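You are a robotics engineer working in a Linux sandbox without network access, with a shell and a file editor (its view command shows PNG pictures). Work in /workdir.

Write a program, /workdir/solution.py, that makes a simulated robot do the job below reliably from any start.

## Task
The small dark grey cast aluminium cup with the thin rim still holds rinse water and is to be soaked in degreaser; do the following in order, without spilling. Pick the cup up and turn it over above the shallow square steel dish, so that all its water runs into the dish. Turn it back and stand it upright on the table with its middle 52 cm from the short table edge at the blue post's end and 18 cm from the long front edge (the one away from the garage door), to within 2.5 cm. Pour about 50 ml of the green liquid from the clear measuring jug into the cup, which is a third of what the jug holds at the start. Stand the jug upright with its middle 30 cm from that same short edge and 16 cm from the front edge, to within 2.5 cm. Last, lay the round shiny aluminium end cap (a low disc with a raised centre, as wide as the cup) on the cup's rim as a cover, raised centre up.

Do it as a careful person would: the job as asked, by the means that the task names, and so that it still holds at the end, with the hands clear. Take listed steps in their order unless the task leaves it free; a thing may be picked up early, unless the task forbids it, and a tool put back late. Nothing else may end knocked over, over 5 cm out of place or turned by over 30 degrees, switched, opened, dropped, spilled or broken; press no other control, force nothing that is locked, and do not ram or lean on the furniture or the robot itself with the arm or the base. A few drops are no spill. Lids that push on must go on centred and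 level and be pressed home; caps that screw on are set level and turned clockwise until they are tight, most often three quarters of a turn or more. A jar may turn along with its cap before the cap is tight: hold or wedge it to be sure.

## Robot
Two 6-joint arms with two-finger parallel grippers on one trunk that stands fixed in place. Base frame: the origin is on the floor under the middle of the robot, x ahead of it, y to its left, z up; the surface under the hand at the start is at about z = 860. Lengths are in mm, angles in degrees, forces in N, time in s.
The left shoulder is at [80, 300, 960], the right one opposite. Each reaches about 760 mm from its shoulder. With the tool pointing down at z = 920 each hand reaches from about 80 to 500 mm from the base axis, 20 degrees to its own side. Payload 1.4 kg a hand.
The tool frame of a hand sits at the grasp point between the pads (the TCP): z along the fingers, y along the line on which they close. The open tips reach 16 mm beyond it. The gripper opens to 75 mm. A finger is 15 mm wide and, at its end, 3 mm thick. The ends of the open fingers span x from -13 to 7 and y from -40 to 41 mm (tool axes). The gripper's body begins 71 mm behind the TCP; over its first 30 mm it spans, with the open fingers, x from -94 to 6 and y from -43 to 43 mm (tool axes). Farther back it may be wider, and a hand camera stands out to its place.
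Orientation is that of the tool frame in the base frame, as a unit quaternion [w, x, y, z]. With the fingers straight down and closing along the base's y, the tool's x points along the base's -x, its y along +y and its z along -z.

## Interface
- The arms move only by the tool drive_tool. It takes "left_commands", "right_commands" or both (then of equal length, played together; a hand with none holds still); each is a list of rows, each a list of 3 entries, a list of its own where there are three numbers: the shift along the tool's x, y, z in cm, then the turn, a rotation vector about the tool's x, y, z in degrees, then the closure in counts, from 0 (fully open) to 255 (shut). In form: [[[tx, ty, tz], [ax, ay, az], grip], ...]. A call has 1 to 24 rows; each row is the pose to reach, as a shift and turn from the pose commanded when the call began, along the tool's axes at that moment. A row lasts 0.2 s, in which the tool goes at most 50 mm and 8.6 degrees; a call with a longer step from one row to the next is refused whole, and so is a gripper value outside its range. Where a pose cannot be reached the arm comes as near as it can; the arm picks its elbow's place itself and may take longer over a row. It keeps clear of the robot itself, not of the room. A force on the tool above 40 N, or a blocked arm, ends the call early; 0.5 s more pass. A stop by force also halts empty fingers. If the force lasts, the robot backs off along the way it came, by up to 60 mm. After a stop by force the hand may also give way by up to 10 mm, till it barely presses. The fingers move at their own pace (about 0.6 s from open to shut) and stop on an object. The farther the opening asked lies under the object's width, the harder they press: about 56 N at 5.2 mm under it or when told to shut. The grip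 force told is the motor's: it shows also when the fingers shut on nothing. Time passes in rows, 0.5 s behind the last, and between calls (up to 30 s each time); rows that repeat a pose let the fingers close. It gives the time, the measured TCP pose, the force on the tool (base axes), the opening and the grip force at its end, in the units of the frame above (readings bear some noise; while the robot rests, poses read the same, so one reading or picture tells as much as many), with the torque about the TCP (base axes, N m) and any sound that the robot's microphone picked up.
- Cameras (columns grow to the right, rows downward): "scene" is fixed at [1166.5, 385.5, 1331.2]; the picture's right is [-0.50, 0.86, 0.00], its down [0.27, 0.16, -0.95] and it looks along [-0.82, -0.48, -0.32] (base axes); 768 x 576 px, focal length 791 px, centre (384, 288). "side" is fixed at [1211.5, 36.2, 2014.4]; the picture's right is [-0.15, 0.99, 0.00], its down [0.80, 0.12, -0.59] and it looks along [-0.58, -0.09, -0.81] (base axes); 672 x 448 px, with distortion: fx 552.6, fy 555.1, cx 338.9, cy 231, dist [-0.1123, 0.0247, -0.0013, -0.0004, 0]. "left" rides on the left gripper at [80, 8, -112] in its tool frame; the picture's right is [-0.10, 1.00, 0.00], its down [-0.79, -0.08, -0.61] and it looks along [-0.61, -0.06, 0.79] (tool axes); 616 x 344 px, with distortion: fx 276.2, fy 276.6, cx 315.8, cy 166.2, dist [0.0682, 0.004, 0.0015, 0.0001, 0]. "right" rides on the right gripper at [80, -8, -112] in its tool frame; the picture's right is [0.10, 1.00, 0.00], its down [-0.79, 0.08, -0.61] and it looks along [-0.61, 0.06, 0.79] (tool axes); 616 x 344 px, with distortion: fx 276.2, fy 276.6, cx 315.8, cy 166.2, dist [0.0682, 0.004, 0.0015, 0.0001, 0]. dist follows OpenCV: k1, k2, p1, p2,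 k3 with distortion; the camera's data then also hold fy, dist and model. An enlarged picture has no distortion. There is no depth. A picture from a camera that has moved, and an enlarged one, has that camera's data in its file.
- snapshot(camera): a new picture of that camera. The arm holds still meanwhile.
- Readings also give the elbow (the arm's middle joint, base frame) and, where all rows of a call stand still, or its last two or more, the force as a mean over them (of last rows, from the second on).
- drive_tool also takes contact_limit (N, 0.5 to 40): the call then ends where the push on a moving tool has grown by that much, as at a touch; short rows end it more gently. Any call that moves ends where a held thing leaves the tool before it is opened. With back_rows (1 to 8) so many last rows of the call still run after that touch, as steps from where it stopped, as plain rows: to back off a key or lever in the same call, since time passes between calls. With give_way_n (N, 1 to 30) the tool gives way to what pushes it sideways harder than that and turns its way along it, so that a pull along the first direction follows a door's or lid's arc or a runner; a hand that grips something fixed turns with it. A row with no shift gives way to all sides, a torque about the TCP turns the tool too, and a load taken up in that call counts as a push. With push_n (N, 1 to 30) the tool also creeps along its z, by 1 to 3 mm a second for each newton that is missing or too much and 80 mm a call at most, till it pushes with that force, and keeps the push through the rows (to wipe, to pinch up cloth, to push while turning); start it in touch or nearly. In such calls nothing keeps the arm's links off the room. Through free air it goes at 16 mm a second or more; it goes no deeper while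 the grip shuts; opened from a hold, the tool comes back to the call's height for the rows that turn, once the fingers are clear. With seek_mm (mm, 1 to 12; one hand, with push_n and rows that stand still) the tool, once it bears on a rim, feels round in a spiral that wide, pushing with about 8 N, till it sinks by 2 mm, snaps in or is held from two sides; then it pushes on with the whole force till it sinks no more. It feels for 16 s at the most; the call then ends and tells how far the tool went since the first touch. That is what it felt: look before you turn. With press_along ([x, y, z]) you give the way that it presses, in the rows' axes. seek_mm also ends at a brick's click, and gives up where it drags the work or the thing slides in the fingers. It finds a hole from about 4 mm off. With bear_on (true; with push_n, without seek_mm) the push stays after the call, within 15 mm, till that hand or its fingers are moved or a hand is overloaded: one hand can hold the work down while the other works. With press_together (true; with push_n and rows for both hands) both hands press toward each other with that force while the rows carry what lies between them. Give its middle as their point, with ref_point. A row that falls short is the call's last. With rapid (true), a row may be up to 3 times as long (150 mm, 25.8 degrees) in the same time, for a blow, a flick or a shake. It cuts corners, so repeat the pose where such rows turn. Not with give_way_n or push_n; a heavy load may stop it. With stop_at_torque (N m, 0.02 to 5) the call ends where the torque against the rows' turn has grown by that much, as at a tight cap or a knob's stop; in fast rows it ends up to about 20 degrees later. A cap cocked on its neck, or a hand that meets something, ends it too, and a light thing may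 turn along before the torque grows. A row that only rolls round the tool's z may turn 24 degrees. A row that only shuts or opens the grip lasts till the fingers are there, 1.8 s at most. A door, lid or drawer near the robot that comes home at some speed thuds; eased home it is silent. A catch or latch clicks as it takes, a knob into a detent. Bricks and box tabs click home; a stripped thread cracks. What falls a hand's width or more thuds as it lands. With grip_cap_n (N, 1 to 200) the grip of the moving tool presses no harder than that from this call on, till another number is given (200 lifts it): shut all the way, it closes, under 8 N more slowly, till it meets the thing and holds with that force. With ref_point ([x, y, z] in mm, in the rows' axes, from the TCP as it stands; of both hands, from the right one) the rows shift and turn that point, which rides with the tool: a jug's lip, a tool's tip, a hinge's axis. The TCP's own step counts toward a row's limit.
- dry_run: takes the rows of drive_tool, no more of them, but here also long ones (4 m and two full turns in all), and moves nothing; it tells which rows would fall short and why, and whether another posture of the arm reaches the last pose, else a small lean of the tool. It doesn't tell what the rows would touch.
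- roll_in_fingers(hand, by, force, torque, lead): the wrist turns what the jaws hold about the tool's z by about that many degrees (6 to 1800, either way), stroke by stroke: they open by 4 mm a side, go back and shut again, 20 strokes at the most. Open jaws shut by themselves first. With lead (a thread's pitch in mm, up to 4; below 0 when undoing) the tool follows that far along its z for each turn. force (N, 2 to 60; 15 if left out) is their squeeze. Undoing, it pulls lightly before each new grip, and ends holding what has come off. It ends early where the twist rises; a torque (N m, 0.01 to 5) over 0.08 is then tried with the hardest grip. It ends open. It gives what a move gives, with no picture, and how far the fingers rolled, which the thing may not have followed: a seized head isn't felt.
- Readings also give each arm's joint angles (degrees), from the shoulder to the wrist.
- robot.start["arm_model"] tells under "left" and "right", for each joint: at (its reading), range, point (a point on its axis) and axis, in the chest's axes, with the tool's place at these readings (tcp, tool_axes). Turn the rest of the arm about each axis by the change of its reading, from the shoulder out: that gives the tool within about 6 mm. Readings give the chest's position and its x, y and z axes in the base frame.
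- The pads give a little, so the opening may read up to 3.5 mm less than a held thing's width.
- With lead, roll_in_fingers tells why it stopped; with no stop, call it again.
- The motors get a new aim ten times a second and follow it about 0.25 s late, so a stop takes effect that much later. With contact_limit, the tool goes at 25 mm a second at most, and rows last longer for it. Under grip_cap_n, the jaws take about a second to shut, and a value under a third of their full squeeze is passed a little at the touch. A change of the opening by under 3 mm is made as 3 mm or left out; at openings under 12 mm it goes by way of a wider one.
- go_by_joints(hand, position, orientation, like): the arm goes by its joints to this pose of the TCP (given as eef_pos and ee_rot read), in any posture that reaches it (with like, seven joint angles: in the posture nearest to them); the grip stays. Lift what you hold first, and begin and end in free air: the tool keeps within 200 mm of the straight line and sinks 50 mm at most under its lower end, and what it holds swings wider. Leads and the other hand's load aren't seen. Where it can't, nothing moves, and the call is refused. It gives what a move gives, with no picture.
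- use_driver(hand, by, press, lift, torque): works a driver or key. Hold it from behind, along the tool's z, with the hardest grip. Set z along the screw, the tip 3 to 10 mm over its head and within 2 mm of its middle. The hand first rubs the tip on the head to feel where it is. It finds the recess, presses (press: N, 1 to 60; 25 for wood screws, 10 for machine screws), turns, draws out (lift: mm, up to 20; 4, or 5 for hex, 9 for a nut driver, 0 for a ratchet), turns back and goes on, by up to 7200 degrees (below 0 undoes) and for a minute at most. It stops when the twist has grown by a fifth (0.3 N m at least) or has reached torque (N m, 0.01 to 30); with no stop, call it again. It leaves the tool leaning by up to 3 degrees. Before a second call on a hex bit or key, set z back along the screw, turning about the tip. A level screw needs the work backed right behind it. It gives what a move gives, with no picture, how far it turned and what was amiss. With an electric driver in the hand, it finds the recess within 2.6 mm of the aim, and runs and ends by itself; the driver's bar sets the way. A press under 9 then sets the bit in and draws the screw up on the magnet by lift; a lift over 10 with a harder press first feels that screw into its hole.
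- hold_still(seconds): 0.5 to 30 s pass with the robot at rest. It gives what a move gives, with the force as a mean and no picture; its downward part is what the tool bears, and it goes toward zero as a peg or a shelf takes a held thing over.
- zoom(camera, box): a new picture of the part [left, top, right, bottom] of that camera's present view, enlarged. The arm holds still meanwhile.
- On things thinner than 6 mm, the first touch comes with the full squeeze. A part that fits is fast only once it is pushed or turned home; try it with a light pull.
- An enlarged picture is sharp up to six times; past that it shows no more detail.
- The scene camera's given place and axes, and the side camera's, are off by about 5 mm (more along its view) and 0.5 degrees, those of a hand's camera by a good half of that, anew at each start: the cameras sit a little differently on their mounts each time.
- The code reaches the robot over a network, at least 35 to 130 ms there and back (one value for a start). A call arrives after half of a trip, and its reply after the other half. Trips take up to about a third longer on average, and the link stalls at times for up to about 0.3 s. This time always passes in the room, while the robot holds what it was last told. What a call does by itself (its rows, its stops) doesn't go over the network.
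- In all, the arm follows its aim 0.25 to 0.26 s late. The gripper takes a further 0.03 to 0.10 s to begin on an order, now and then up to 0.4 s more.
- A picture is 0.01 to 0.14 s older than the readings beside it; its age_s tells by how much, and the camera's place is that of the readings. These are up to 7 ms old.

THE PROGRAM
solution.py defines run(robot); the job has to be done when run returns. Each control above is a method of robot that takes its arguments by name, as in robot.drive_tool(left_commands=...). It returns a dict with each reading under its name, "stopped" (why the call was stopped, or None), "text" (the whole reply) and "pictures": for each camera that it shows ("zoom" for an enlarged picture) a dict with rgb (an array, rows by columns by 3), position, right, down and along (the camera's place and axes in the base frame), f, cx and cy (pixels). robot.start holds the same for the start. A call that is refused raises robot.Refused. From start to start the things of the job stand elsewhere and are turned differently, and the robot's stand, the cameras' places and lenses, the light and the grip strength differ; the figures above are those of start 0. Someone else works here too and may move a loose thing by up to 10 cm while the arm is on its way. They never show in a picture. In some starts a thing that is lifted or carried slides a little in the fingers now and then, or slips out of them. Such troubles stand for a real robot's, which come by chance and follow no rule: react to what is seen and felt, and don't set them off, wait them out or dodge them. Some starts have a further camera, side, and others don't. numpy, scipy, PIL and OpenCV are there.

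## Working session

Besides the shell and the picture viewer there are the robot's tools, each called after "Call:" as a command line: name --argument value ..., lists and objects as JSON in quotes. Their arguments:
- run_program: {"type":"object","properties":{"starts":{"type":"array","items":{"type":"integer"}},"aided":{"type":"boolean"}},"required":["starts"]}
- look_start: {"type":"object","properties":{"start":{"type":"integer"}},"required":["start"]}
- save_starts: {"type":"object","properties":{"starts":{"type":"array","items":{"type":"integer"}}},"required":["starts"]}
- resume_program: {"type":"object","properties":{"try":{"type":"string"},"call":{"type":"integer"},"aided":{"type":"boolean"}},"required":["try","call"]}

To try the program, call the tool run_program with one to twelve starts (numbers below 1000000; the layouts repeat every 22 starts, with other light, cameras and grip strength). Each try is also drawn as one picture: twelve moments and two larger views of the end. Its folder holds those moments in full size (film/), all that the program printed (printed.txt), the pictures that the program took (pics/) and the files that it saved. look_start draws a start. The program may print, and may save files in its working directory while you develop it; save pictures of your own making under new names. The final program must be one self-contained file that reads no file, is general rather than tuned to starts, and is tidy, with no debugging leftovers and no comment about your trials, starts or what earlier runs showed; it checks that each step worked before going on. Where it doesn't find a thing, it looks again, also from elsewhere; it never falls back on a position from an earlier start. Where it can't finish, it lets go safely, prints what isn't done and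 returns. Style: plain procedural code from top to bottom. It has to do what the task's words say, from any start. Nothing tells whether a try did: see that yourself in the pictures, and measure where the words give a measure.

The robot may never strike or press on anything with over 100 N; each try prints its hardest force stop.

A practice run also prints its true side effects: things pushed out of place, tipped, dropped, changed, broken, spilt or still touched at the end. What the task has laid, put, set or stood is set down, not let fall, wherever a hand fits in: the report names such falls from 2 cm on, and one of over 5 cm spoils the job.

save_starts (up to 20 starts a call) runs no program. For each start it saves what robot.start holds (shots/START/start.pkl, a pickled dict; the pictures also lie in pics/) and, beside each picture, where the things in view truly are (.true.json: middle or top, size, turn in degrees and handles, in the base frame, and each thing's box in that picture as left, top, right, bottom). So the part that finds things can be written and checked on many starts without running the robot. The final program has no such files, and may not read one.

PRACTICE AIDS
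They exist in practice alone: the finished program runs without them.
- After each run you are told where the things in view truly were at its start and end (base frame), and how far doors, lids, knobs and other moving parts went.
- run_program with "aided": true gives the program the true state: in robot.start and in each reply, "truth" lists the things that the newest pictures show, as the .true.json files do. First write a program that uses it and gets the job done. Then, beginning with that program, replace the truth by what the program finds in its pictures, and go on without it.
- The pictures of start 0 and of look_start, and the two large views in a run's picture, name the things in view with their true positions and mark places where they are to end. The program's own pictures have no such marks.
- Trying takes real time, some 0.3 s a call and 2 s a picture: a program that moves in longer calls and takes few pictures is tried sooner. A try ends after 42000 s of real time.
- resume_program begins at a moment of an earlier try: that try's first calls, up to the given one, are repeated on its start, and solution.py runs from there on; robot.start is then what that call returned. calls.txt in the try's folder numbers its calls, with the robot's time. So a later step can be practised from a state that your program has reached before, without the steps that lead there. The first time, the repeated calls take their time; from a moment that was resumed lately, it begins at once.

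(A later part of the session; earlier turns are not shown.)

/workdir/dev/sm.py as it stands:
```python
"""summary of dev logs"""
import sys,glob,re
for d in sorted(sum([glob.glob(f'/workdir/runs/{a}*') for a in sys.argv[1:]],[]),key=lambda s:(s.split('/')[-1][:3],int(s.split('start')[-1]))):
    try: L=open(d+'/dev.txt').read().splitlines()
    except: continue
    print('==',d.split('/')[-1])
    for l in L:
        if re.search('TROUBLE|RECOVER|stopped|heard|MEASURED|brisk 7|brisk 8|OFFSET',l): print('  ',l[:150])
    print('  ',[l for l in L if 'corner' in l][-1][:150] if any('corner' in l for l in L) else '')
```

Call:
run_program --starts '[16,9,12,3,10,15]' --aided true

```text
start 16: the program ran to its end; ended at 615 s after 371 calls; force stops 0; side effects: none; picture: runs/029_start16/film.png
truly, at the start (base frame, mm): cast filter bowl middle [580.0, -137.0, 888.0], turned -56.0 degrees; square weighing dish middle [561.0, -284.0, 866.0], turned -143.0 degrees; table front strip top [625.0, -270.0, 860.0], turned -90.0 degrees; measuring jug middle [647.0, 309.0, 932.0], turned -90.0 degrees; round bearing end cap middle [703.0, -187.0, 868.0], turned 160.0 degrees; steel spur gear middle [825.0, -405.0, 874.0], turned -90.0 degrees
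truly, at the end (base frame, mm): cast filter bowl middle [674.0, 6.0, 888.0], turned -52.0 degrees; square weighing dish middle [561.0, -284.0, 866.0], turned -143.0 degrees; table front strip top [625.0, -270.0, 860.0], turned -90.0 degrees; measuring jug middle [647.0, 207.0, 932.0], turned -90.0 degrees; round bearing end cap middle [677.0, 9.0, 923.0], turned -174.0 degrees
truly, parts that move: bearing inner ring turns from 0 (shut) to 360 (open) degrees: 0 at the start, 0 to 0 on the way, 0 at the end; long puller jaw turns from -4 (shut) to 45 (open) degrees: -0 at the start, -0 to -0 on the way, -0 at the end; short puller jaw turns from -4 (shut) to 45 (open) degrees: -0 at the start, -0 to -0 on the way, -0 at the end
Trouble: the cap does not lie on the middle of the cup's rim.
Done. The cup holds about 50 ml.

start 9: the program ran to its end; ended at 572 s after 332 calls; force stops 0; side effects: none; picture: runs/029_start9/film.png
truly, at the start (base frame, mm): cast filter bowl middle [549.0, -31.0, 888.0], turned -72.0 degrees; square weighing dish middle [567.0, -396.0, 866.0], turned -175.0 degrees; table front strip top [525.0, -320.0, 860.0], turned -90.0 degrees; measuring jug middle [593.0, 151.0, 932.0], turned -90.0 degrees; round bearing end cap middle [640.0, -150.0, 868.0], turned -90.0 degrees; steel spur gear middle [725.0, -455.0, 874.0], turned -90.0 degrees; set-screw shaft collar middle [700.0, -530.0, 867.0], turned -90.0 degrees; dark v-belt sheave middle [804.0, 252.0, 872.0], turned -90.0 degrees; split coupling cover middle [810.0, 376.0, 892.0], turned -90.0 degrees
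truly, at the end (base frame, mm): cast filter bowl middle [565.0, -48.0, 888.0], turned -75.0 degrees; square weighing dish middle [567.0, -396.0, 866.0], turned -175.0 degrees; table front strip top [525.0, -320.0, 860.0], turned -90.0 degrees; measuring jug middle [544.0, 159.0, 932.0], turned -87.0 degrees; round bearing end cap middle [569.0, -47.0, 923.0], turned -77.0 degrees
truly, parts that move: bearing inner ring turns from 0 (shut) to 360 (open) degrees: 0 at the start, 0 to 0 on the way, 0 at the end; grease gun nozzle slides from 0 (shut) to 14 (open) mm: -0 at the start, -0 to -0 on the way, -0 at the end; long puller jaw turns from -4 (shut) to 45 (open) degrees: -0 at the start, -0 to -0 on the way, -0 at the end; short puller jaw turns from -4 (shut) to 45 (open) degrees: -0 at the start, -0 to -0 on the way, -0 at the end
Trouble: the jug does not stand at its goal.
Done. The cup holds about 50 ml.

start 12: the program ran to its end; ended at 552 s after 336 calls; force stops 0; side effects: none; picture: runs/029_start12/film.png
truly, at the start (base frame, mm): cast filter bowl middle [580.0, -12.0, 888.0], turned 36.0 degrees; square weighing dish middle [630.0, -197.0, 866.0], turned 0.0 degrees; table front strip top [575.0, -220.0, 860.0], turned -90.0 degrees; measuring jug middle [683.0, 256.0, 932.0], turned -90.0 degrees; round bearing end cap middle [690.0, -50.0, 868.0], turned -90.0 degrees; set-screw shaft collar middle [750.0, -430.0, 867.0], turned -90.0 degrees; steel spur gear middle [775.0, -355.0, 874.0], turned -90.0 degrees; tin with rust-guard oil middle [765.0, -545.0, 882.0], turned -90.0 degrees
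truly, at the end (base frame, mm): cast filter bowl middle [622.0, 49.0, 888.0], turned 33.0 degrees; square weighing dish middle [630.0, -197.0, 866.0], turned 0.0 degrees; table front strip top [575.0, -220.0, 860.0], turned -90.0 degrees; measuring jug middle [605.0, 255.0, 932.0], turned -87.0 degrees; round bearing end cap middle [623.0, 48.0, 923.0], turned -87.0 degrees
truly, parts that move: bearing inner ring turns from 0 (shut) to 360 (open) degrees: 0 at the start, 0 to 0 on the way, 0 at the end; grease gun nozzle slides from 0 (shut) to 14 (open) mm: -0 at the start, -0 to -0 on the way, -0 at the end; long puller jaw turns from -4 (shut) to 45 (open) degrees: -0 at the start, -0 to -0 on the way, -0 at the end; short puller jaw turns from -4 (shut) to 45 (open) degrees: -0 at the start, -0 to -0 on the way, -0 at the end
Trouble: the right arm stopped: stopped in row 10 (right hand): the held thing left the tool; the commanded pose is now the measured one.
Done. The cup holds about 58 ml.

start 3: the program ran to its end; ended at 451 s after 272 calls; force stops 0; side effects: none; picture: runs/029_start3/film.png
truly, at the start (base frame, mm): cast filter bowl middle [558.0, 13.0, 888.0], turned -92.0 degrees; square weighing dish middle [458.0, -187.0, 866.0], turned -40.0 degrees; table front strip top [475.0, -270.0, 860.0], turned -90.0 degrees; measuring jug middle [488.0, 287.0, 932.0], turned -90.0 degrees; round bearing end cap middle [590.0, -100.0, 868.0], turned -90.0 degrees; steel spur gear middle [675.0, -405.0, 874.0], turned -90.0 degrees; set-screw shaft collar middle [650.0, -480.0, 867.0], turned -90.0 degrees; dark v-belt sheave middle [754.0, 302.0, 872.0], turned -90.0 degrees
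truly, at the end (base frame, mm): cast filter bowl middle [524.0, 2.0, 888.0], turned -95.0 degrees; square weighing dish middle [458.0, -187.0, 866.0], turned -40.0 degrees; table front strip top [475.0, -270.0, 860.0], turned -90.0 degrees; measuring jug middle [508.0, 209.0, 932.0], turned -90.0 degrees; round bearing end cap middle [526.0, 4.0, 923.0], turned -77.0 degrees; set-screw shaft collar middle [650.0, -480.0, 867.0], turned -90.0 degrees
truly, parts that move: bearing inner ring turns from 0 (shut) to 360 (open) degrees: 0 at the start, 0 to 0 on the way, 0 at the end; short puller jaw turns from -4 (shut) to 45 (open) degrees: -0 at the start, -0 to -0 on the way, -0 at the end; long puller jaw turns from -4 (shut) to 45 (open) degrees: -0 at the start, -0 to -0 on the way, -0 at the end
Done. The cup holds about 52 ml.

start 10: the program ran to its end; ended at 694 s after 470 calls; force stops 0; side effects: none; picture: runs/029_start10/film.png
truly, at the start (base frame, mm): cast filter bowl middle [439.0, -52.0, 888.0], turned 16.0 degrees; square weighing dish middle [488.0, -237.0, 866.0], turned -168.0 degrees; table front strip top [525.0, -270.0, 860.0], turned -90.0 degrees; measuring jug middle [497.0, 206.0, 932.0], turned -90.0 degrees; round bearing end cap middle [528.0, -85.0, 868.0], turned -174.0 degrees; steel spur gear middle [725.0, -405.0, 874.0], turned -90.0 degrees; set-screw shaft collar middle [700.0, -480.0, 867.0], turned -90.0 degrees; tin with rust-guard oil middle [715.0, -595.0, 882.0], turned -90.0 degrees; scrubbing brush middle [815.0, -415.0, 877.0], turned -8.0 degrees
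truly, at the end (base frame, mm): cast filter bowl middle [576.0, 2.0, 888.0], turned -21.0 degrees; square weighing dish middle [488.0, -237.0, 866.0], turned -168.0 degrees; table front strip top [525.0, -270.0, 860.0], turned -90.0 degrees; measuring jug middle [557.0, 213.0, 932.0], turned -87.0 degrees; round bearing end cap middle [581.0, 3.0, 923.0], turned -174.0 degrees
truly, parts that move: bearing inner ring turns from 0 (shut) to 360 (open) degrees: 0 at the start, 0 to 0 on the way, 0 at the end; long puller jaw turns from -4 (shut) to 45 (open) degrees: -0 at the start, -0 to -0 on the way, -0 at the end; short puller jaw turns from -4 (shut) to 45 (open) degrees: -0 at the start, -0 to -0 on the way, -0 at the end
Trouble: the right arm stopped: stopped in row 9 (right hand): the held thing left the tool; the commanded pose is now the measured one.
Trouble: the cap is not where it was.
Trouble: the cap is not where it was.
Trouble: the cap is not where it was.
Trouble: the cap does not lie on the middle of the cup's rim.
Not done: covering the cup, bringing the hands clear.

start 15: the program ran to its end; ended at 687 s after 380 calls; force stops 0; side effects: none; picture: runs/029_start15/film.png
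truly, at the start (base frame, mm): cast filter bowl middle [508.0, -45.0, 888.0], turned 52.0 degrees; square weighing dish middle [467.0, -282.0, 866.0], turned -40.0 degrees; table front strip top [525.0, -320.0, 860.0], turned -90.0 degrees; measuring jug middle [641.0, 194.0, 932.0], turned -90.0 degrees; round bearing end cap middle [640.0, -150.0, 868.0], turned -90.0 degrees; dark v-belt sheave middle [804.0, 252.0, 872.0], turned -90.0 degrees; split coupling cover middle [810.0, 376.0, 892.0], turned -90.0 degrees; steel spur gear middle [725.0, -455.0, 874.0], turned -90.0 degrees
truly, at the end (base frame, mm): cast filter bowl middle [574.0, -55.0, 888.0], turned 49.0 degrees; square weighing dish middle [467.0, -282.0, 866.0], turned -40.0 degrees; table front strip top [525.0, -320.0, 860.0], turned -90.0 degrees; measuring jug middle [549.0, 149.0, 932.0], turned -100.0 degrees; round bearing end cap middle [575.0, -55.0, 923.0], turned -79.0 degrees
truly, parts that move: bearing inner ring turns from 0 (shut) to 360 (open) degrees: 0 at the start, 0 to 0 on the way, 0 at the end; long puller jaw turns from -4 (shut) to 45 (open) degrees: -0 at the start, -0 to -0 on the way, -0 at the end; short puller jaw turns from -4 (shut) to 45 (open) degrees: -0 at the start, -0 to -0 on the way, -0 at the end; puller forcing screw turns from 0 (shut) to 6912 (open) degrees: 1440 at the start, 1440 to 1440 on the way, 1440 at the end
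Trouble: the jug cannot be brought over the cup.
Done. The cup holds about 54 ml.
```

```bash
cd /workdir/dev && python sm.py 029; grep -h carried ../runs/029_*/dev.txt | cut -c1-170
```

```text
== 029_start3
   [175 307.8] brisk 75.65 left err [3.5, 1.1, -2.5] F [4.3, -1.8, -5.7] open 9.60 jug at [374.7, -77.2, 918.4] tilt 56.53 true 56 cerr [3.1, 1.7, 0.9]
   [184 319.0] MEASURED 51.72
   [258 431.0] OFFSET [-0.6, 0.3, 0.0] true [-1.0, 0.0, 44.0]
   [267 441.6] OFFSET [1.3, 1.6, 0.0] true [2.0, 2.0, 35.0]
   [267 441.6] corner [2.0, -6.9] jug [3.8 3.1] dish [-1.7 -3.7] cup [-0.3 -1.8] cap [-0.1 -2.2]
== 029_start9
   [169 318.7] brisk 75.65 left err [5.8, -1.2, -3.5] F [7.2, -3.6, -4.5] open 9.60 jug at [432.6, -126.0, 917.3] tilt 56.20 true 56 cerr [18.4, 4.4, -3.
   [180 331.9] MEASURED 50.49
   [202 382.0] TROUBLE in stand the jug does not stand at its goal
   [202 382.0] RECOVER
   [307 545.6] OFFSET [-2.7, 2.7, 0.0] true [-3.0, 3.0, 44.0]
   [313 549.2] OFFSET [-1.5, 0.8, 0.0] true [-1.0, 0.0, 43.0]
   [318 551.7] OFFSET [1.6, -1.0, 0.0] true [1.0, -1.0, 43.0]
   [327 562.3] OFFSET [4.0, 0.8, 0.0] true [4.0, 1.0, 35.0]
   [327 562.3] corner [2.9, -7.6] jug [ 6.  -0.3] dish [ 2.3 -0.6] cup [8.4 0.1] cap [12.6 -2.5]
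== 029_start10
   [58 75.7] stopped stopped in row 9 (right hand): the held thing left the tool; the commanded pose is now the measured one
   [58 82.3] TROUBLE in travel the right arm stopped: stopped in row 9 (right hand): the held thing left the tool; the commanded pose is now the measured
   [58 82.3] TROUBLE in empty_cup the right arm stopped: stopped in row 9 (right hand): the held thing left the tool; the commanded pose is now the measu
   [58 82.3] RECOVER
   [217 353.3] brisk 75.65 left err [5.2, -0.4, -2.1] F [3.5, -2.4, -3.3] open 9.50 jug at [431.4, -86.2, 918.9] tilt 56.90 true 57 cerr [2.9, -1.0, 3.1]
   [228 366.4] MEASURED 56.65
   [272 442.5] TROUBLE in pick_up the cap is not where it was
   [272 442.5] TROUBLE in cover_cup the cap is not where it was
   [272 442.5] RECOVER
   [330 516.2] TROUBLE in pick_up the cap is not where it was
   [330 516.2] TROUBLE in cover_cup the cap is not where it was
   [330 516.2] RECOVER
   [377 579.6] TROUBLE in pick_up the cap is not where it was
   [377 579.6] TROUBLE in cover_cup the cap is not where it was
   [377 579.6] RECOVER
   [449 670.7] OFFSET [-0.9, -2.0, 0.0] true [-1.0, -2.0, 45.0]
   [455 673.9] OFFSET [0.9, -0.0, 0.0] true [1.0, -1.0, 43.0]
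   [464 684.0] OFFSET [5.0, 1.2, 0.0] true [5.0, 1.0, 35.0]
   [464 684.0] TROUBLE in cover_cup the cap does not lie on the middle of the cup's rim
   [407 626.6] corner [2.0, -6.5] jug [ 1.8 -0.2] dish [-1.5 -2.1] cup [-1.1 -0.3] cap [-0.9 -0.5]
== 029_start12
   [176 321.0] brisk 75.65 left err [5.0, 0.4, -0.7] F [-0.3, -0.2, -3.6] open 9.50 jug at [488.0, -52.7, 920.0] tilt 56.59 true 57 cerr [4.1, 5.2, 3.4]
   [186 332.8] MEASURED 57.88
   [245 427.8] stopped stopped in row 10 (right hand): the held thing left the tool; the commanded pose is now the measured one
   [245 432.0] TROUBLE in travel the right arm stopped: stopped in row 10 (right hand): the held thing left the tool; the commanded pose is now the measu
   [245 432.0] TROUBLE in cover_cup the right arm stopped: stopped in row 10 (right hand): the held thing left the tool; the commanded pose is now the me
   [245 432.0] RECOVER
   [322 532.2] OFFSET [-0.9, -0.6, 0.0] true [0.0, -2.0, 43.0]
   [331 542.3] OFFSET [1.1, -0.8, 0.0] true [1.0, -1.0, 35.0]
   [331 542.3] corner [-0.4, -10.0] jug [ 0.3 -1.8] dish [-1.4 -1.8] cup [-0.5  0.2] cap [1.3 2.1]
== 029_start15
   [155 279.4] TROUBLE in dose the jug cannot be brought over the cup
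   [155 279.4] RECOVER
   [280 539.5] brisk 75.65 left err [5.8, -0.5, -2.3] F [4.1, -2.0, -3.0] open 9.60 jug at [423.9, -127.0, 918.4] tilt 56.19 true 57 cerr [-3.5, 5.8, -0.
   [290 552.0] MEASURED 54.19
   [366 665.9] OFFSET [-1.3, -0.3, 0.0] true [-1.0, -1.0, 44.0]
   [375 676.6] OFFSET [1.3, 0.1, 0.0] true [1.0, 0.0, 35.0]
   [375 676.6] corner [2.9, -11.7] jug [ 3.1 -4.5] dish [-1.6  2.7] cup [-1.9  4. ] cap [-1.4  4.2]
== 029_start16
   [167 316.7] brisk 75.65 left err [8.4, 0.4, -6.8] F [6.2, -2.4, -3.0] open 9.50 jug at [539.4, -92.2, 914.1] tilt 56.87 true 57 cerr [0.5, -2.3, 2.3]
   [179 330.8] MEASURED 50.49
   [253 450.0] OFFSET [-0.7, 0.0, 0.0] true [0.0, -1.0, 39.0]
   [262 460.3] OFFSET [5.5, 2.7, 0.0] true [5.0, 2.0, 35.0]
   [262 460.3] TROUBLE in cover_cup the cap does not lie on the middle of the cup's rim
   [262 460.3] RECOVER
   [285 504.9] OFFSET [5.0, 2.5, 0.0] true [5.0, 2.0, 35.0]
   [345 585.5] OFFSET [-0.4, -3.3, 0.0] true [-2.0, -3.0, 40.0]
   [351 589.0] OFFSET [-2.5, 1.1, 0.0] true [-2.0, 0.0, 40.0]
   [356 591.4] OFFSET [-0.7, 3.8, 0.0] true [0.0, 2.0, 43.0]
   [365 601.9] OFFSET [3.4, 3.5, 0.0] true [3.0, 3.0, 35.0]
   [365 601.9] corner [0.2, -6.5] jug [ 2.1 -0.2] dish [-2.3 -1.8] cup [-1.  -1.7] cap [ 2.7 -1.4]
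[99 137.1] carried right err [3.5, 3.9, 4.5] F [-2.1, -1.5, 0.1] open 61.30 cup at [483.1, -206.4, 888.5] tilt 1.79 true 3 cerr [-2.4, -3.1, 0.0]
[124 189.0] carried right err [0.9, -2.4, 1.8] F [-4.3, -1.1, 0.2] open 61.30 cup at [572.7, -3.0, 879.8] tilt 0.41 true 1 cerr [0.7, 0.2, 1.3]
[183 290.6] carried left err [-3.6, 6.6, -10.6] F [-3.9, 2.8, -3.6] open 9.50 jug at [471.0, -45.1, 880.0] tilt 2.52 true 4 cerr [1.4, 4.2, 9.6]
[230 374.2] carried left err [4.7, -4.7, 6.1] F [0.0, -1.2, 1.8] open 9.50 jug at [558.9, 219.4, 888.8] tilt 1.52 true 1 cerr [2.7, 1.5, 3.5]
[435 657.7] carried right err [0.6, -1.9, 5.8] F [-6.4, -3.1, -3.0] open 43.70 cap at [575.7, -0.0, 942.9] tilt 0.66 true 0 cerr [0.6, -2.1, -0.6]
[61 103.1] carried right err [2.8, 2.4, 11.7] F [1.0, 1.4, 0.3] open 62.00 cup at [623.8, -166.6, 895.6] tilt 1.93 true 3 cerr [-2.9, -3.2, -0.9]
[85 152.9] carried right err [0.7, -2.6, 3.9] F [-4.5, -2.5, -1.1] open 61.10 cup at [622.5, 45.3, 881.9] tilt 0.64 true 3 cerr [3.3, -0.5, 1.4]
[143 256.9] carried left err [0.1, 4.1, 6.3] F [-1.7, 1.2, -1.1] open 9.60 jug at [528.7, -11.9, 888.0] tilt 0.23 true 2 cerr [0.9, 2.4, 3.5]
[188 340.6] carried left err [0.3, -3.0, -0.1] F [-7.1, 2.3, -3.6] open 9.50 jug at [602.3, 268.8, 883.1] tilt 0.93 true 1 cerr [-5.9, 2.4, 7.7]
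[308 519.3] carried right err [0.1, -0.4, 12.8] F [-7.8, -4.3, -2.6] open 43.50 cap at [621.3, 48.6, 950.0] tilt 1.31 true 2 cerr [2.2, -1.5, -1.5]
[60 97.2] carried right err [2.4, 4.0, 2.1] F [-4.1, -1.9, -2.4] open 61.20 cup at [465.7, -249.3, 886.1] tilt 1.84 true 3 cerr [-3.7, -0.1, 0.6]
[84 152.1] carried right err [-0.4, -4.4, -4.5] F [-1.0, -0.3, 1.2] open 60.90 cup at [573.1, -58.7, 873.6] tilt 1.24 true 2 cerr [2.5, 1.8, -0.9]
[143 260.5] carried left err [-0.3, 5.2, 1.4] F [-4.3, 3.2, -3.4] open 9.60 jug at [478.8, -109.9, 883.3] tilt 0.71 true 1 cerr [8.3, 9.4, 15.8]
[172 317.6] carried left err [-2.3, -2.3, 8.8] F [-6.1, 3.1, -3.8] open 9.60 jug at [643.7, 197.8, 891.5] tilt 1.22 true 1 cerr [-6.5, 2.9, -1.8]
[243 469.5] carried left err [-0.2, 3.8, 2.3] F [-2.6, 2.7, -2.1] open 9.60 jug at [470.5, -94.5, 884.8] tilt 0.36 true 0 cerr [2.8, 1.5, 5.3]
[292 559.1] carried left err [-0.4, -1.8, 1.9] F [-3.6, 1.9, -0.5] open 9.60 jug at [553.1, 167.6, 885.1] tilt 0.72 true 2 cerr [-11.1, -0.5, -2.3]
[353 652.8] carried right err [-0.1, 0.9, 3.5] F [5.7, 2.4, -1.0] open 43.80 cap at [572.2, -50.2, 940.6] tilt 0.65 true 0 cerr [-2.9, 6.8, -0.9]
[54 86.2] carried right err [4.2, 3.6, 3.7] F [-9.5, -4.7, -2.6] open 61.60 cup at [565.8, -249.4, 887.7] tilt 2.06 true 4 cerr [-1.8, -1.1, 1.2]
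[77 139.2] carried right err [-1.3, -1.6, -1.8] F [8.7, 3.9, -0.1] open 61.20 cup at [670.2, -1.8, 876.5] tilt 0.39 true 6 cerr [0.2, 0.4, 3.0]
[133 248.4] carried left err [1.1, 3.1, 4.5] F [-8.9, 7.0, -5.0] open 9.50 jug at [580.3, -53.6, 886.5] tilt 0.31 true 1 cerr [-3.3, 3.0, 2.0]
[181 338.2] carried left err [1.4, -2.9, 5.0] F [-5.2, 1.8, -2.5] open 9.50 jug at [654.8, 221.7, 887.8] tilt 1.38 true 2 cerr [3.2, 1.6, -1.5]
[241 437.8] carried right err [-0.9, -0.8, 8.8] F [-10.6, -5.3, -3.5] open 43.70 cap at [672.1, 4.5, 946.2] tilt 1.38 true 1 cerr [1.9, -2.5, -0.3]
[332 571.6] carried right err [0.4, -1.8, -7.8] F [9.6, 4.9, -0.1] open 43.70 cap at [672.9, 1.9, 929.2] tilt 0.82 true 1 cerr [0.9, 1.0, 1.7]
[58 88.6] carried right err [3.7, 6.5, 8.3] F [-0.9, 0.3, 0.8] open 61.60 cup at [456.8, -152.5, 892.3] tilt 2.44 true 3 cerr [-2.8, -2.5, -1.2]
[82 140.7] carried right err [-0.9, -2.4, -3.4] F [-5.0, -1.1, 0.6] open 61.20 cup at [520.5, -3.0, 874.7] tilt 1.12 true 4 cerr [-0.3, -1.5, -0.8]
[138 238.1] carried left err [-0.7, 4.2, -4.8] F [-2.3, 3.4, -4.0] open 9.60 jug at [421.0, -44.0, 877.2] tilt 1.12 true 2 cerr [0.4, -0.3, 7.7]
[186 326.3] carried left err [-0.5, -2.8, 0.3] F [-4.6, 2.2, -2.1] open 9.60 jug at [503.0, 221.5, 883.3] tilt 0.73 true 0 cerr [-0.8, 6.3, 7.0]
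[246 419.0] carried right err [-0.5, -0.5, 6.6] F [-5.1, -3.7, -3.6] open 43.80 cap at [523.3, 0.5, 943.6] tilt 0.75 true 0 cerr [2.2, -4.6, -0.9]
[57 93.1] carried right err [6.0, 3.7, 7.5] F [-0.9, 1.0, 0.5] open 61.50 cup at [582.4, -362.7, 891.5] tilt 2.65 true 3 cerr [19.2, -3.3, -2.0]
[79 147.4] carried right err [-1.4, -3.8, -3.8] F [-0.2, -0.7, 0.9] open 61.20 cup at [572.2, -55.6, 874.2] tilt 1.35 true 2 cerr [8.6, -0.1, -0.3]
[135 250.8] carried left err [0.5, 4.2, 1.7] F [-2.9, 4.1, -2.4] open 9.60 jug at [466.2, -90.6, 884.3] tilt 0.38 true 0 cerr [6.5, -4.7, 3.7]
[182 339.7] carried left err [1.9, -4.5, 4.8] F [-3.5, 2.4, -2.0] open 9.60 jug at [557.9, 169.0, 887.4] tilt 1.31 true 1 cerr [2.4, 16.1, 10.1]
[237 441.3] carried left err [-0.5, 0.4, -0.7] F [4.5, -2.7, -3.1] open 9.60 jug at [551.0, 174.6, 883.0] tilt 0.49 true 1 cerr [8.3, 0.8, 1.6]
[295 532.6] carried right err [-0.3, 0.8, 1.5] F [1.7, 0.6, -1.0] open 43.80 cap at [572.3, -47.2, 938.5] tilt 0.34 true 1 cerr [13.3, -0.3, 0.0]
```

```bash
cd /workdir/dev && awk -F'[][ ]' '$2>=255 && $2<=335' ../runs/029_start10/dev.txt | cut -c1-190; cat show.py raw.py
```

```text
[257 426.6]  fit 96 dish at [487.5, -240.4, 862.9] moved [1.1, -0.8, 2.9] [0.0, 0.0, -0.0] q 0.79 seen 1.00
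[260 430.9]  fit 98 cup at [574.2, 0.1, 862.5] moved [-0.9, -0.6, 2.5] [0.0, 0.0, 0.0] q 0.76 seen 1.00
[263 435.1]  fit 100 cap at [531.8, -92.4, 861.9] moved [3.7, -4.6, 1.9] [0.0, 0.0, 0.0] q 0.63 seen 1.00
[263 435.1] DONE stand cup
[263 435.1] corner [1.8, -6.6] jug [ 1.4 -0.2] dish [-1.7 -2.4] cup [-1.3 -0.7] cap [-5.1  0.5]
[263 435.1] DONE stand jug
[263 435.1] corner [1.8, -6.6] jug [ 1.4 -0.2] dish [-1.7 -2.4] cup [-1.3 -0.7] cap [-5.1  0.5]
[263 435.1] PICK cap
[268 439.4]  fit 102 cap at [530.9, -90.3, 859.1] moved [2.0, -1.8, -0.9] [0.0, 0.0, 0.0] q 0.54 seen 1.00
[272 442.5]  fit 104 cap at [529.3, -92.9, 862.2] moved [0.2, -4.1, 2.2] [0.0, 0.0, 0.0] q 0.04 seen 1.00
[272 442.5] TROUBLE in pick_up the cap is not where it was
[272 442.5] TROUBLE in cover_cup the cap is not where it was
[272 442.5] RECOVER
[279 454.7]  fit 106 jug at [557.5, 227.7, 860.1] moved [-0.2, -0.1, 0.1] [-0.0, 0.0, -0.2] q 0.51 seen 0.80
[283 461.4]  fit 108 dish at [484.9, -237.4, 860.8] moved [-1.4, 1.9, 0.8] [0.0, 0.0, 0.2] q 0.78 seen 1.00
[286 465.9]  fit 110 cup at [572.6, 2.0, 861.4] moved [-2.0, 0.6, 1.4] [0.0, 0.0, 0.0] q 0.76 seen 1.00
[289 469.8]  fit 112 cap at [527.0, -83.9, 859.4] moved [-2.3, 5.1, -0.6] [0.0, 0.0, 0.0] q 0.01 seen 1.00
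[291 469.8]  fit 114 cap at [545.8, -92.2, 861.0] moved [16.5, -3.1, 1.0] [0.0, 0.0, 0.0] q 0.03 seen 1.00
[291 469.8] SEARCH cap
[302 483.4]  fit 120 cap at [499.3, -24.0, 861.7] moved [3.5, 5.0, 1.7] [0.0, 0.0, 0.0] q 0.51 seen 1.00
[305 487.7]  fit 122 jug at [558.4, 227.3, 859.9] moved [0.6, -0.6, -0.1] [-0.0, 0.0, 0.1] q 0.50 seen 0.80
[309 494.6]  fit 124 dish at [485.4, -240.4, 861.0] moved [-0.8, -1.2, 1.0] [0.0, 0.0, -0.3] q 0.78 seen 1.00
[312 499.5]  fit 126 cup at [573.1, 1.7, 861.8] moved [-1.5, -0.1, 1.8] [0.0, 0.0, 0.0] q 0.77 seen 1.00
[315 503.2]  fit 128 cap at [500.7, -22.6, 860.3] moved [0.2, 0.5, 0.3] [0.0, 0.0, 0.0] q 0.53 seen 1.00
[315 503.2] DONE stand cup
[315 503.2] corner [1.8, -6.5] jug [ 1.8 -0.3] dish [-1.8 -2.2] cup [-1.5 -0.2] cap [-2.2 -0.8]
[315 503.2] DONE stand jug
[315 503.2] corner [1.8, -6.5] jug [ 1.8 -0.3] dish [-1.8 -2.2] cup [-1.5 -0.2] cap [-2.2 -0.8]
[315 503.2] PICK cap
[322 509.7]  fit 130 cap at [504.1, -21.2, 856.4] moved [3.4, 1.5, -3.6] [0.0, 0.0, 0.0] q 0.49 seen 1.00
[325 512.0]  fit 132 cap at [502.9, -20.5, 857.6] moved [1.5, 2.1, -2.4] [0.0, 0.0, 0.0] q 0.48 seen 1.00
[330 516.2]  fit 134 cap at [500.1, -21.9, 859.0] moved [-1.6, 0.2, -1.0] [0.0, 0.0, 0.0] q 0.41 seen 1.00
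[330 516.2] TROUBLE in pick_up the cap is not where it was
[330 516.2] TROUBLE in cover_cup the cap is not where it was
[330 516.2] RECOVER
"""show.py RUN [ncols width sel...] : list or tile logged pictures with their fits"""
from off import *
def restore(e):
    st=e['state']; arms.clear(); arms.update(st['arms']); belief.update(st['belief']); headings.clear(); headings.update(st['headings']); link['readings']=st['readings']; progress.clear(); progress.update(st.get('progress',{}))
    return {'other arm':(np.zeros((0,3)),np.zeros(0)),**e['shot'],'fields':{}}
def loadlog(run):
    D=pickle.load(open(f'/workdir/runs/{run}/log.pkl','rb'))
    for e in D['log']:
        if isinstance(e['shot']['rgb'],bytes): e['shot']['rgb']=cv2.imdecode(np.frombuffer(e['shot']['rgb'],np.uint8),1)[...,::-1].copy()
    return D
if __name__=='__main__':
    L=loadlog(sys.argv[1])['log']
    if len(sys.argv)==2: print(' '.join(f"{i}:{e['tag']}" for i,e in enumerate(L))); sys.exit()
    ims=[]
    for a in sys.argv[4:]:
        run,_,a=a.rpartition(':'); LL=loadlog(run)['log'] if run else L
        for i,e in enumerate(LL):
            if a==str(i) or (not a[0].isdigit() and a in e['tag']) or ('-' in a and a[0].isdigit() and int(a.split('-')[0])<=i<=int(a.split('-')[1])):
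                k=restore(e); im=k['rgb'].copy()
                if 'hand' in k:
                    im=drawn(k,[(getattr(sol,f[0]),compose(eye_pose(k),f[1])) for f in e.get('fits',[]) if hasattr(sol,f[0])])[::-1,::-1].copy()
                cv2.putText(im,f"{i} {e['tag'][-28:]}",(4,18),0,0.6,(255,0,0),2); ims.append(im)
    tile(ims,int(sys.argv[2]),'/tmp/a.png',int(sys.argv[3]))
import sys; sys.path.insert(0,'/workdir/dev')
from show import *
ims=[]
for a in sys.argv[3:]:
    run,i=a.split(':'); L=loadlog(run)['log']
    for j,e in enumerate(L):
        if str(j)==i or (not i[0].isdigit() and i in e['tag']):
            im=e['shot']['rgb']; im=(im[::-1,::-1] if 'hand' in e['shot'] else im).copy(); cv2.putText(im,f'{run}:{j}',(4,18),0,0.6,(255,0,0),2); ims.append(im)
tile(ims,int(sys.argv[1]),'/tmp/a.png',int(sys.argv[2]))
```

View /workdir/runs/029_start10/film.png

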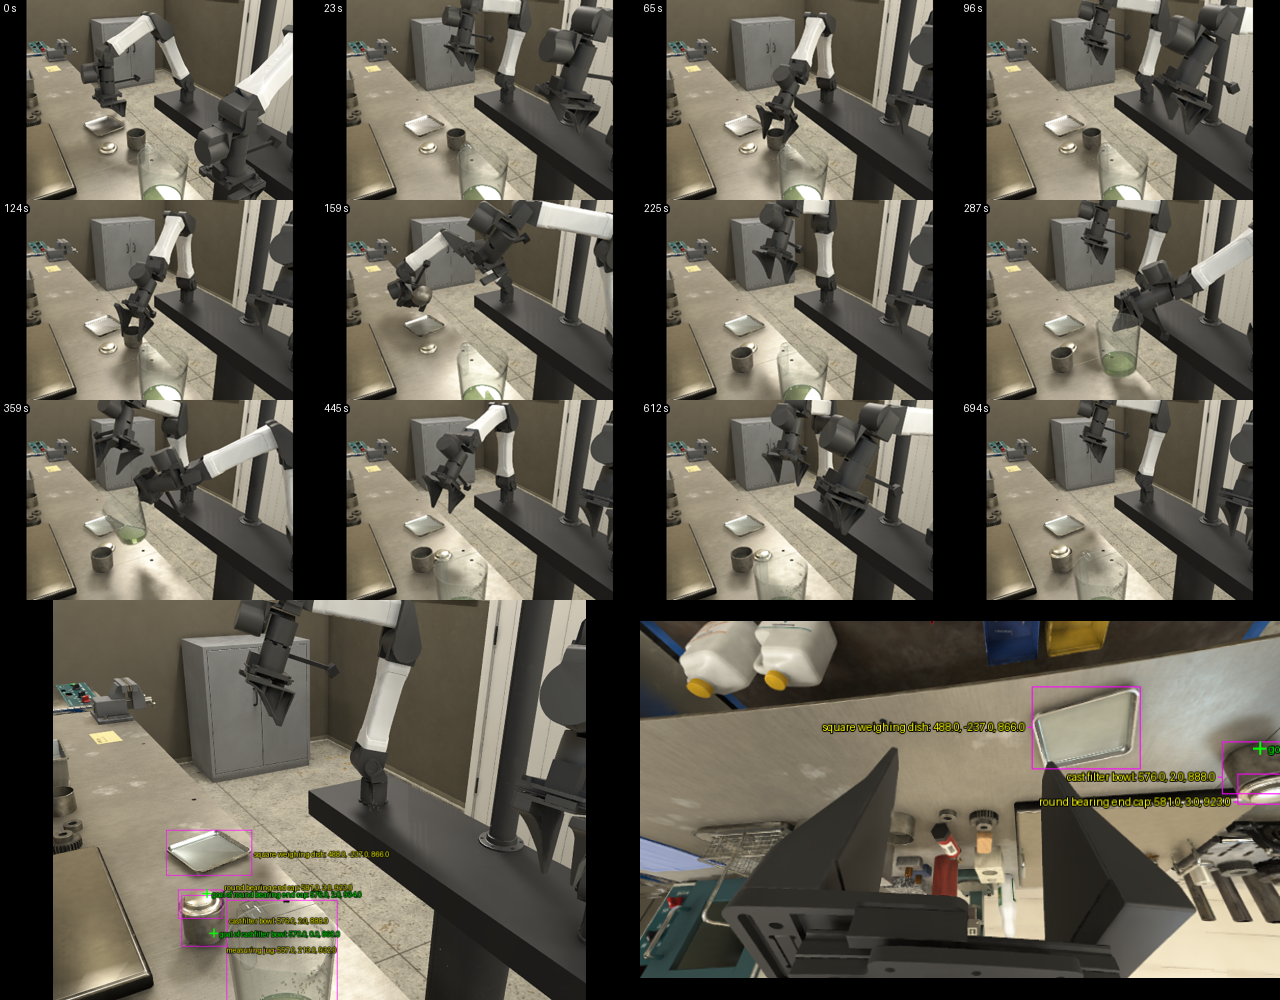

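```bash
cd /workdir/dev && awk -F'[][ ]' '$2>=335' ../runs/029_start10/dev.txt | grep -v corner | cut -c1-190; python show.py 029_start10 3 500 128 130 132 134 133 131
```

```text
[337 529.0]  fit 136 jug at [558.0, 227.6, 860.3] moved [-0.2, -0.1, 0.3] [-0.0, 0.0, 0.1] q 0.51 seen 0.81
[341 535.4]  fit 138 dish at [485.1, -238.2, 860.5] moved [-1.3, 1.0, 0.5] [0.0, 0.0, 0.2] q 0.76 seen 1.00
[344 540.1]  fit 140 cup at [573.4, 0.6, 862.0] moved [-1.5, -1.2, 2.0] [0.0, 0.0, 0.0] q 0.74 seen 1.00
[347 544.0]  fit 142 cap at [502.1, -22.3, 860.1] moved [0.1, 0.1, 0.1] [0.0, 0.0, 0.0] q 0.49 seen 1.00
[350 548.7]  fit 144 jug at [556.9, 227.5, 860.4] moved [-1.2, -0.2, 0.4] [-0.0, 0.0, 0.3] q 0.50 seen 0.81
[354 555.6]  fit 146 dish at [486.0, -239.2, 860.7] moved [-0.4, -0.0, 0.7] [-0.0, -0.0, 0.2] q 0.77 seen 1.00
[357 560.7]  fit 148 cup at [572.8, 0.8, 862.2] moved [-2.0, -1.0, 2.2] [0.0, 0.0, 0.0] q 0.75 seen 1.00
[360 564.4]  fit 150 cap at [499.5, -23.4, 862.1] moved [-2.5, -1.1, 2.1] [0.0, 0.0, 0.0] q 0.51 seen 1.00
[360 564.4] DONE stand cup
[360 564.4] DONE stand jug
[360 564.4] PICK cap
[367 570.9]  fit 152 cap at [504.6, -21.8, 857.8] moved [2.8, 0.6, -2.2] [0.0, 0.0, 0.0] q 0.48 seen 1.00
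[374 577.3]  fit 154 cap at [502.3, -22.8, 858.7] moved [0.2, -0.4, -1.3] [0.0, 0.0, 0.0] q 0.49 seen 1.00
[377 579.6]  fit 156 cap at [499.9, -24.2, 855.6] moved [-2.2, -1.8, -4.4] [0.0, 0.0, 0.0] q 0.31 seen 1.00
[377 579.6] TROUBLE in pick_up the cap is not where it was
[377 579.6] TROUBLE in cover_cup the cap is not where it was
[377 579.6] RECOVER
[384 592.5]  fit 158 jug at [557.8, 227.8, 860.0] moved [-0.0, 0.1, -0.0] [0.0, -0.0, -0.3] q 0.51 seen 0.81
[388 598.9]  fit 160 dish at [485.3, -237.9, 861.7] moved [-1.1, 1.2, 1.7] [0.0, 0.0, -0.1] q 0.78 seen 1.00
[391 603.9]  fit 162 cup at [573.8, 0.9, 862.1] moved [-1.1, -0.7, 2.1] [0.0, 0.0, 0.0] q 0.75 seen 1.00
[394 607.7]  fit 164 cap at [500.2, -23.7, 863.0] moved [-2.0, -0.9, 3.0] [0.0, 0.0, 0.0] q 0.52 seen 1.00
[397 611.8]  fit 166 jug at [558.1, 228.0, 860.5] moved [0.3, 0.3, 0.5] [0.0, -0.0, 0.0] q 0.50 seen 0.81
[401 618.0]  fit 168 dish at [486.1, -239.7, 861.0] moved [-0.4, -0.6, 1.0] [0.0, 0.0, -0.2] q 0.77 seen 1.00
[404 622.7]  fit 170 cup at [573.2, 0.6, 861.8] moved [-1.7, -1.1, 1.8] [0.0, 0.0, 0.0] q 0.76 seen 1.00
[407 626.6]  fit 172 cap at [500.2, -23.1, 862.3] moved [-2.0, -0.5, 2.3] [0.0, 0.0, 0.0] q 0.50 seen 1.00
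[407 626.6] DONE stand cup
[407 626.6] DONE stand jug
[407 626.6] PICK cap
[412 631.0]  fit 174 cap at [504.8, -22.3, 857.6] moved [2.7, 0.2, -2.4] [0.0, 0.0, 0.0] q 0.48 seen 1.00
[416 634.1]  fit 176 cap at [504.5, -21.4, 857.7] moved [2.4, 1.1, -2.3] [0.0, 0.0, 0.0] q 0.49 seen 1.00
[422 639.2]  fit 178 cap at [500.9, -23.6, 860.0] moved [-1.4, -1.2, -0.0] [0.0, 0.0, 0.0] q 0.43 seen 1.00
[426 644.6]  fit 179 cap at [506.9, -24.2, 856.2] moved [4.8, -1.6, -3.7] [0.2, -0.8, -0.0] q 0.39 seen 0.76
[427 644.6]  fit 180 cap at [502.5, -23.8, 859.8] moved [0.4, -1.3, -0.1] [0.6, -0.6, -0.0] q 0.57 seen 0.68
[427 644.6]  fit 180 cap at [506.8, -22.4, 854.5] moved [-0.1, 1.8, -1.8] [0.8, -0.7, 0.0] q 0.32 seen 0.80
[433 652.1]  fit 181 cap at [504.5, -23.7, 880.7] moved [3.3, 1.0, 0.7] [-2.1, 3.6, 0.0] q 0.50 seen 0.67
[434 652.1]  fit 182 cap at [502.7, -24.5, 879.5] moved [1.5, 0.2, -0.5] [0.3, 0.0, 0.0] q 0.58 seen 0.69
[434 652.1]  fit 182 cap at [505.6, -22.7, 880.0] moved [1.0, 1.1, -0.7] [0.3, -0.4, -0.0] q 0.47 seen 0.66
[434 652.1] picked right err [-0.9, -0.4, 0.5] F [2.8, 1.1, -1.1] open 43.70 cap at [502.7, -24.5, 879.5] tilt 0.65 true 0 cerr [-1.3, 0.5, -1.0]
[435 657.7] carried right err [0.6, -1.9, 5.8] F [-6.4, -3.1, -3.0] open 43.70 cap at [575.7, -0.0, 942.9] tilt 0.66 true 0 cerr [0.6, -2.1, -0.6]
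[436 657.7]  fit 183 cap at [577.2, 0.5, 942.1] moved [1.6, 0.9, -0.6] [-0.5, -0.9, -0.0] q 0.54 seen 0.69
[437 657.7]  fit 184 cap at [576.7, 0.5, 942.3] moved [2.6, 1.1, -0.8] [-0.1, -0.2, -0.0] q 0.68 seen 0.69
[437 657.7]  fit 184 cap at [577.1, 0.6, 942.2] moved [-0.2, 0.1, 0.1] [0.1, 0.6, 0.0] q 0.68 seen 0.69
[439 657.7]  fit 186 cup at [575.7, -0.5, 860.9] moved [0.8, -2.2, 0.9] [0.0, 0.0, 0.0] q 0.70 seen 0.75
[447 670.7]  fit 188 wall at [576.4, 1.6, 855.9] moved [1.5, -0.0, -4.1] [0.0, 0.0, 0.0] q 0.48 seen 0.79
[447 670.7]  fit 188 cap at [577.2, -2.5, 922.9] moved [0.6, -3.3, 3.7] [-1.1, 0.6, -0.0] q 0.75 seen 0.66
[449 670.7]  fit 190 wall at [577.2, 2.7, 858.6] moved [2.3, 1.0, -1.4] [0.0, 0.0, 0.0] q 0.75 seen 0.71
[449 670.7]  fit 190 cap at [575.6, 0.2, 924.2] moved [-1.8, -1.5, 2.3] [-0.1, -0.3, -0.0] q 0.65 seen 0.69
[449 670.7] OFFSET [-0.9, -2.0, 0.0] true [-1.0, -2.0, 45.0]
[453 673.9]  fit 192 wall at [577.1, 1.7, 852.6] moved [2.2, 0.0, -7.4] [0.0, 0.0, 0.0] q 0.51 seen 0.77
[453 673.9]  fit 192 cap at [579.6, -0.2, 921.2] moved [0.6, -3.9, 6.6] [-1.0, 0.5, -0.0] q 0.74 seen 0.64
[455 673.9]  fit 194 wall at [577.3, 4.1, 859.6] moved [2.4, 2.4, -0.4] [0.0, 0.0, 0.0] q 0.75 seen 0.71
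[455 673.9]  fit 194 cap at [579.0, 4.7, 922.9] moved [-0.1, -1.3, 1.4] [0.4, -1.2, -0.0] q 0.64 seen 0.70
[455 673.9] OFFSET [0.9, -0.0, 0.0] true [1.0, -1.0, 43.0]
[456 677.3] let go right err [4.9, 1.8, 4.6] F [-2.8, -2.0, 0.9] open 43.70 cap at [581.5, 4.9, 914.7] tilt 0.96 true 0 cerr [0.4, 1.8, -0.8]
[462 684.0]  fit 196 wall at [578.7, -0.7, 855.7] moved [3.8, -2.5, -4.3] [0.0, 0.0, 0.0] q 0.46 seen 0.91
[462 684.0]  fit 196 cap at [586.0, -2.2, 909.7] moved [0.6, -4.6, -1.0] [0.3, 0.2, -0.0] q 0.68 seen 1.00
[464 684.0]  fit 198 wall at [574.7, 2.6, 860.3] moved [-0.2, 0.9, 0.3] [0.0, 0.0, 0.0] q 0.74 seen 0.26
[464 684.0]  fit 198 cap at [583.0, 6.0, 914.2] moved [1.7, 0.3, -1.1] [1.4, 0.8, -0.0] q 0.65 seen 1.00
[464 684.0] OFFSET [5.0, 1.2, 0.0] true [5.0, 1.0, 35.0]
[464 684.0] TROUBLE in cover_cup the cap does not lie on the middle of the cup's rim
```

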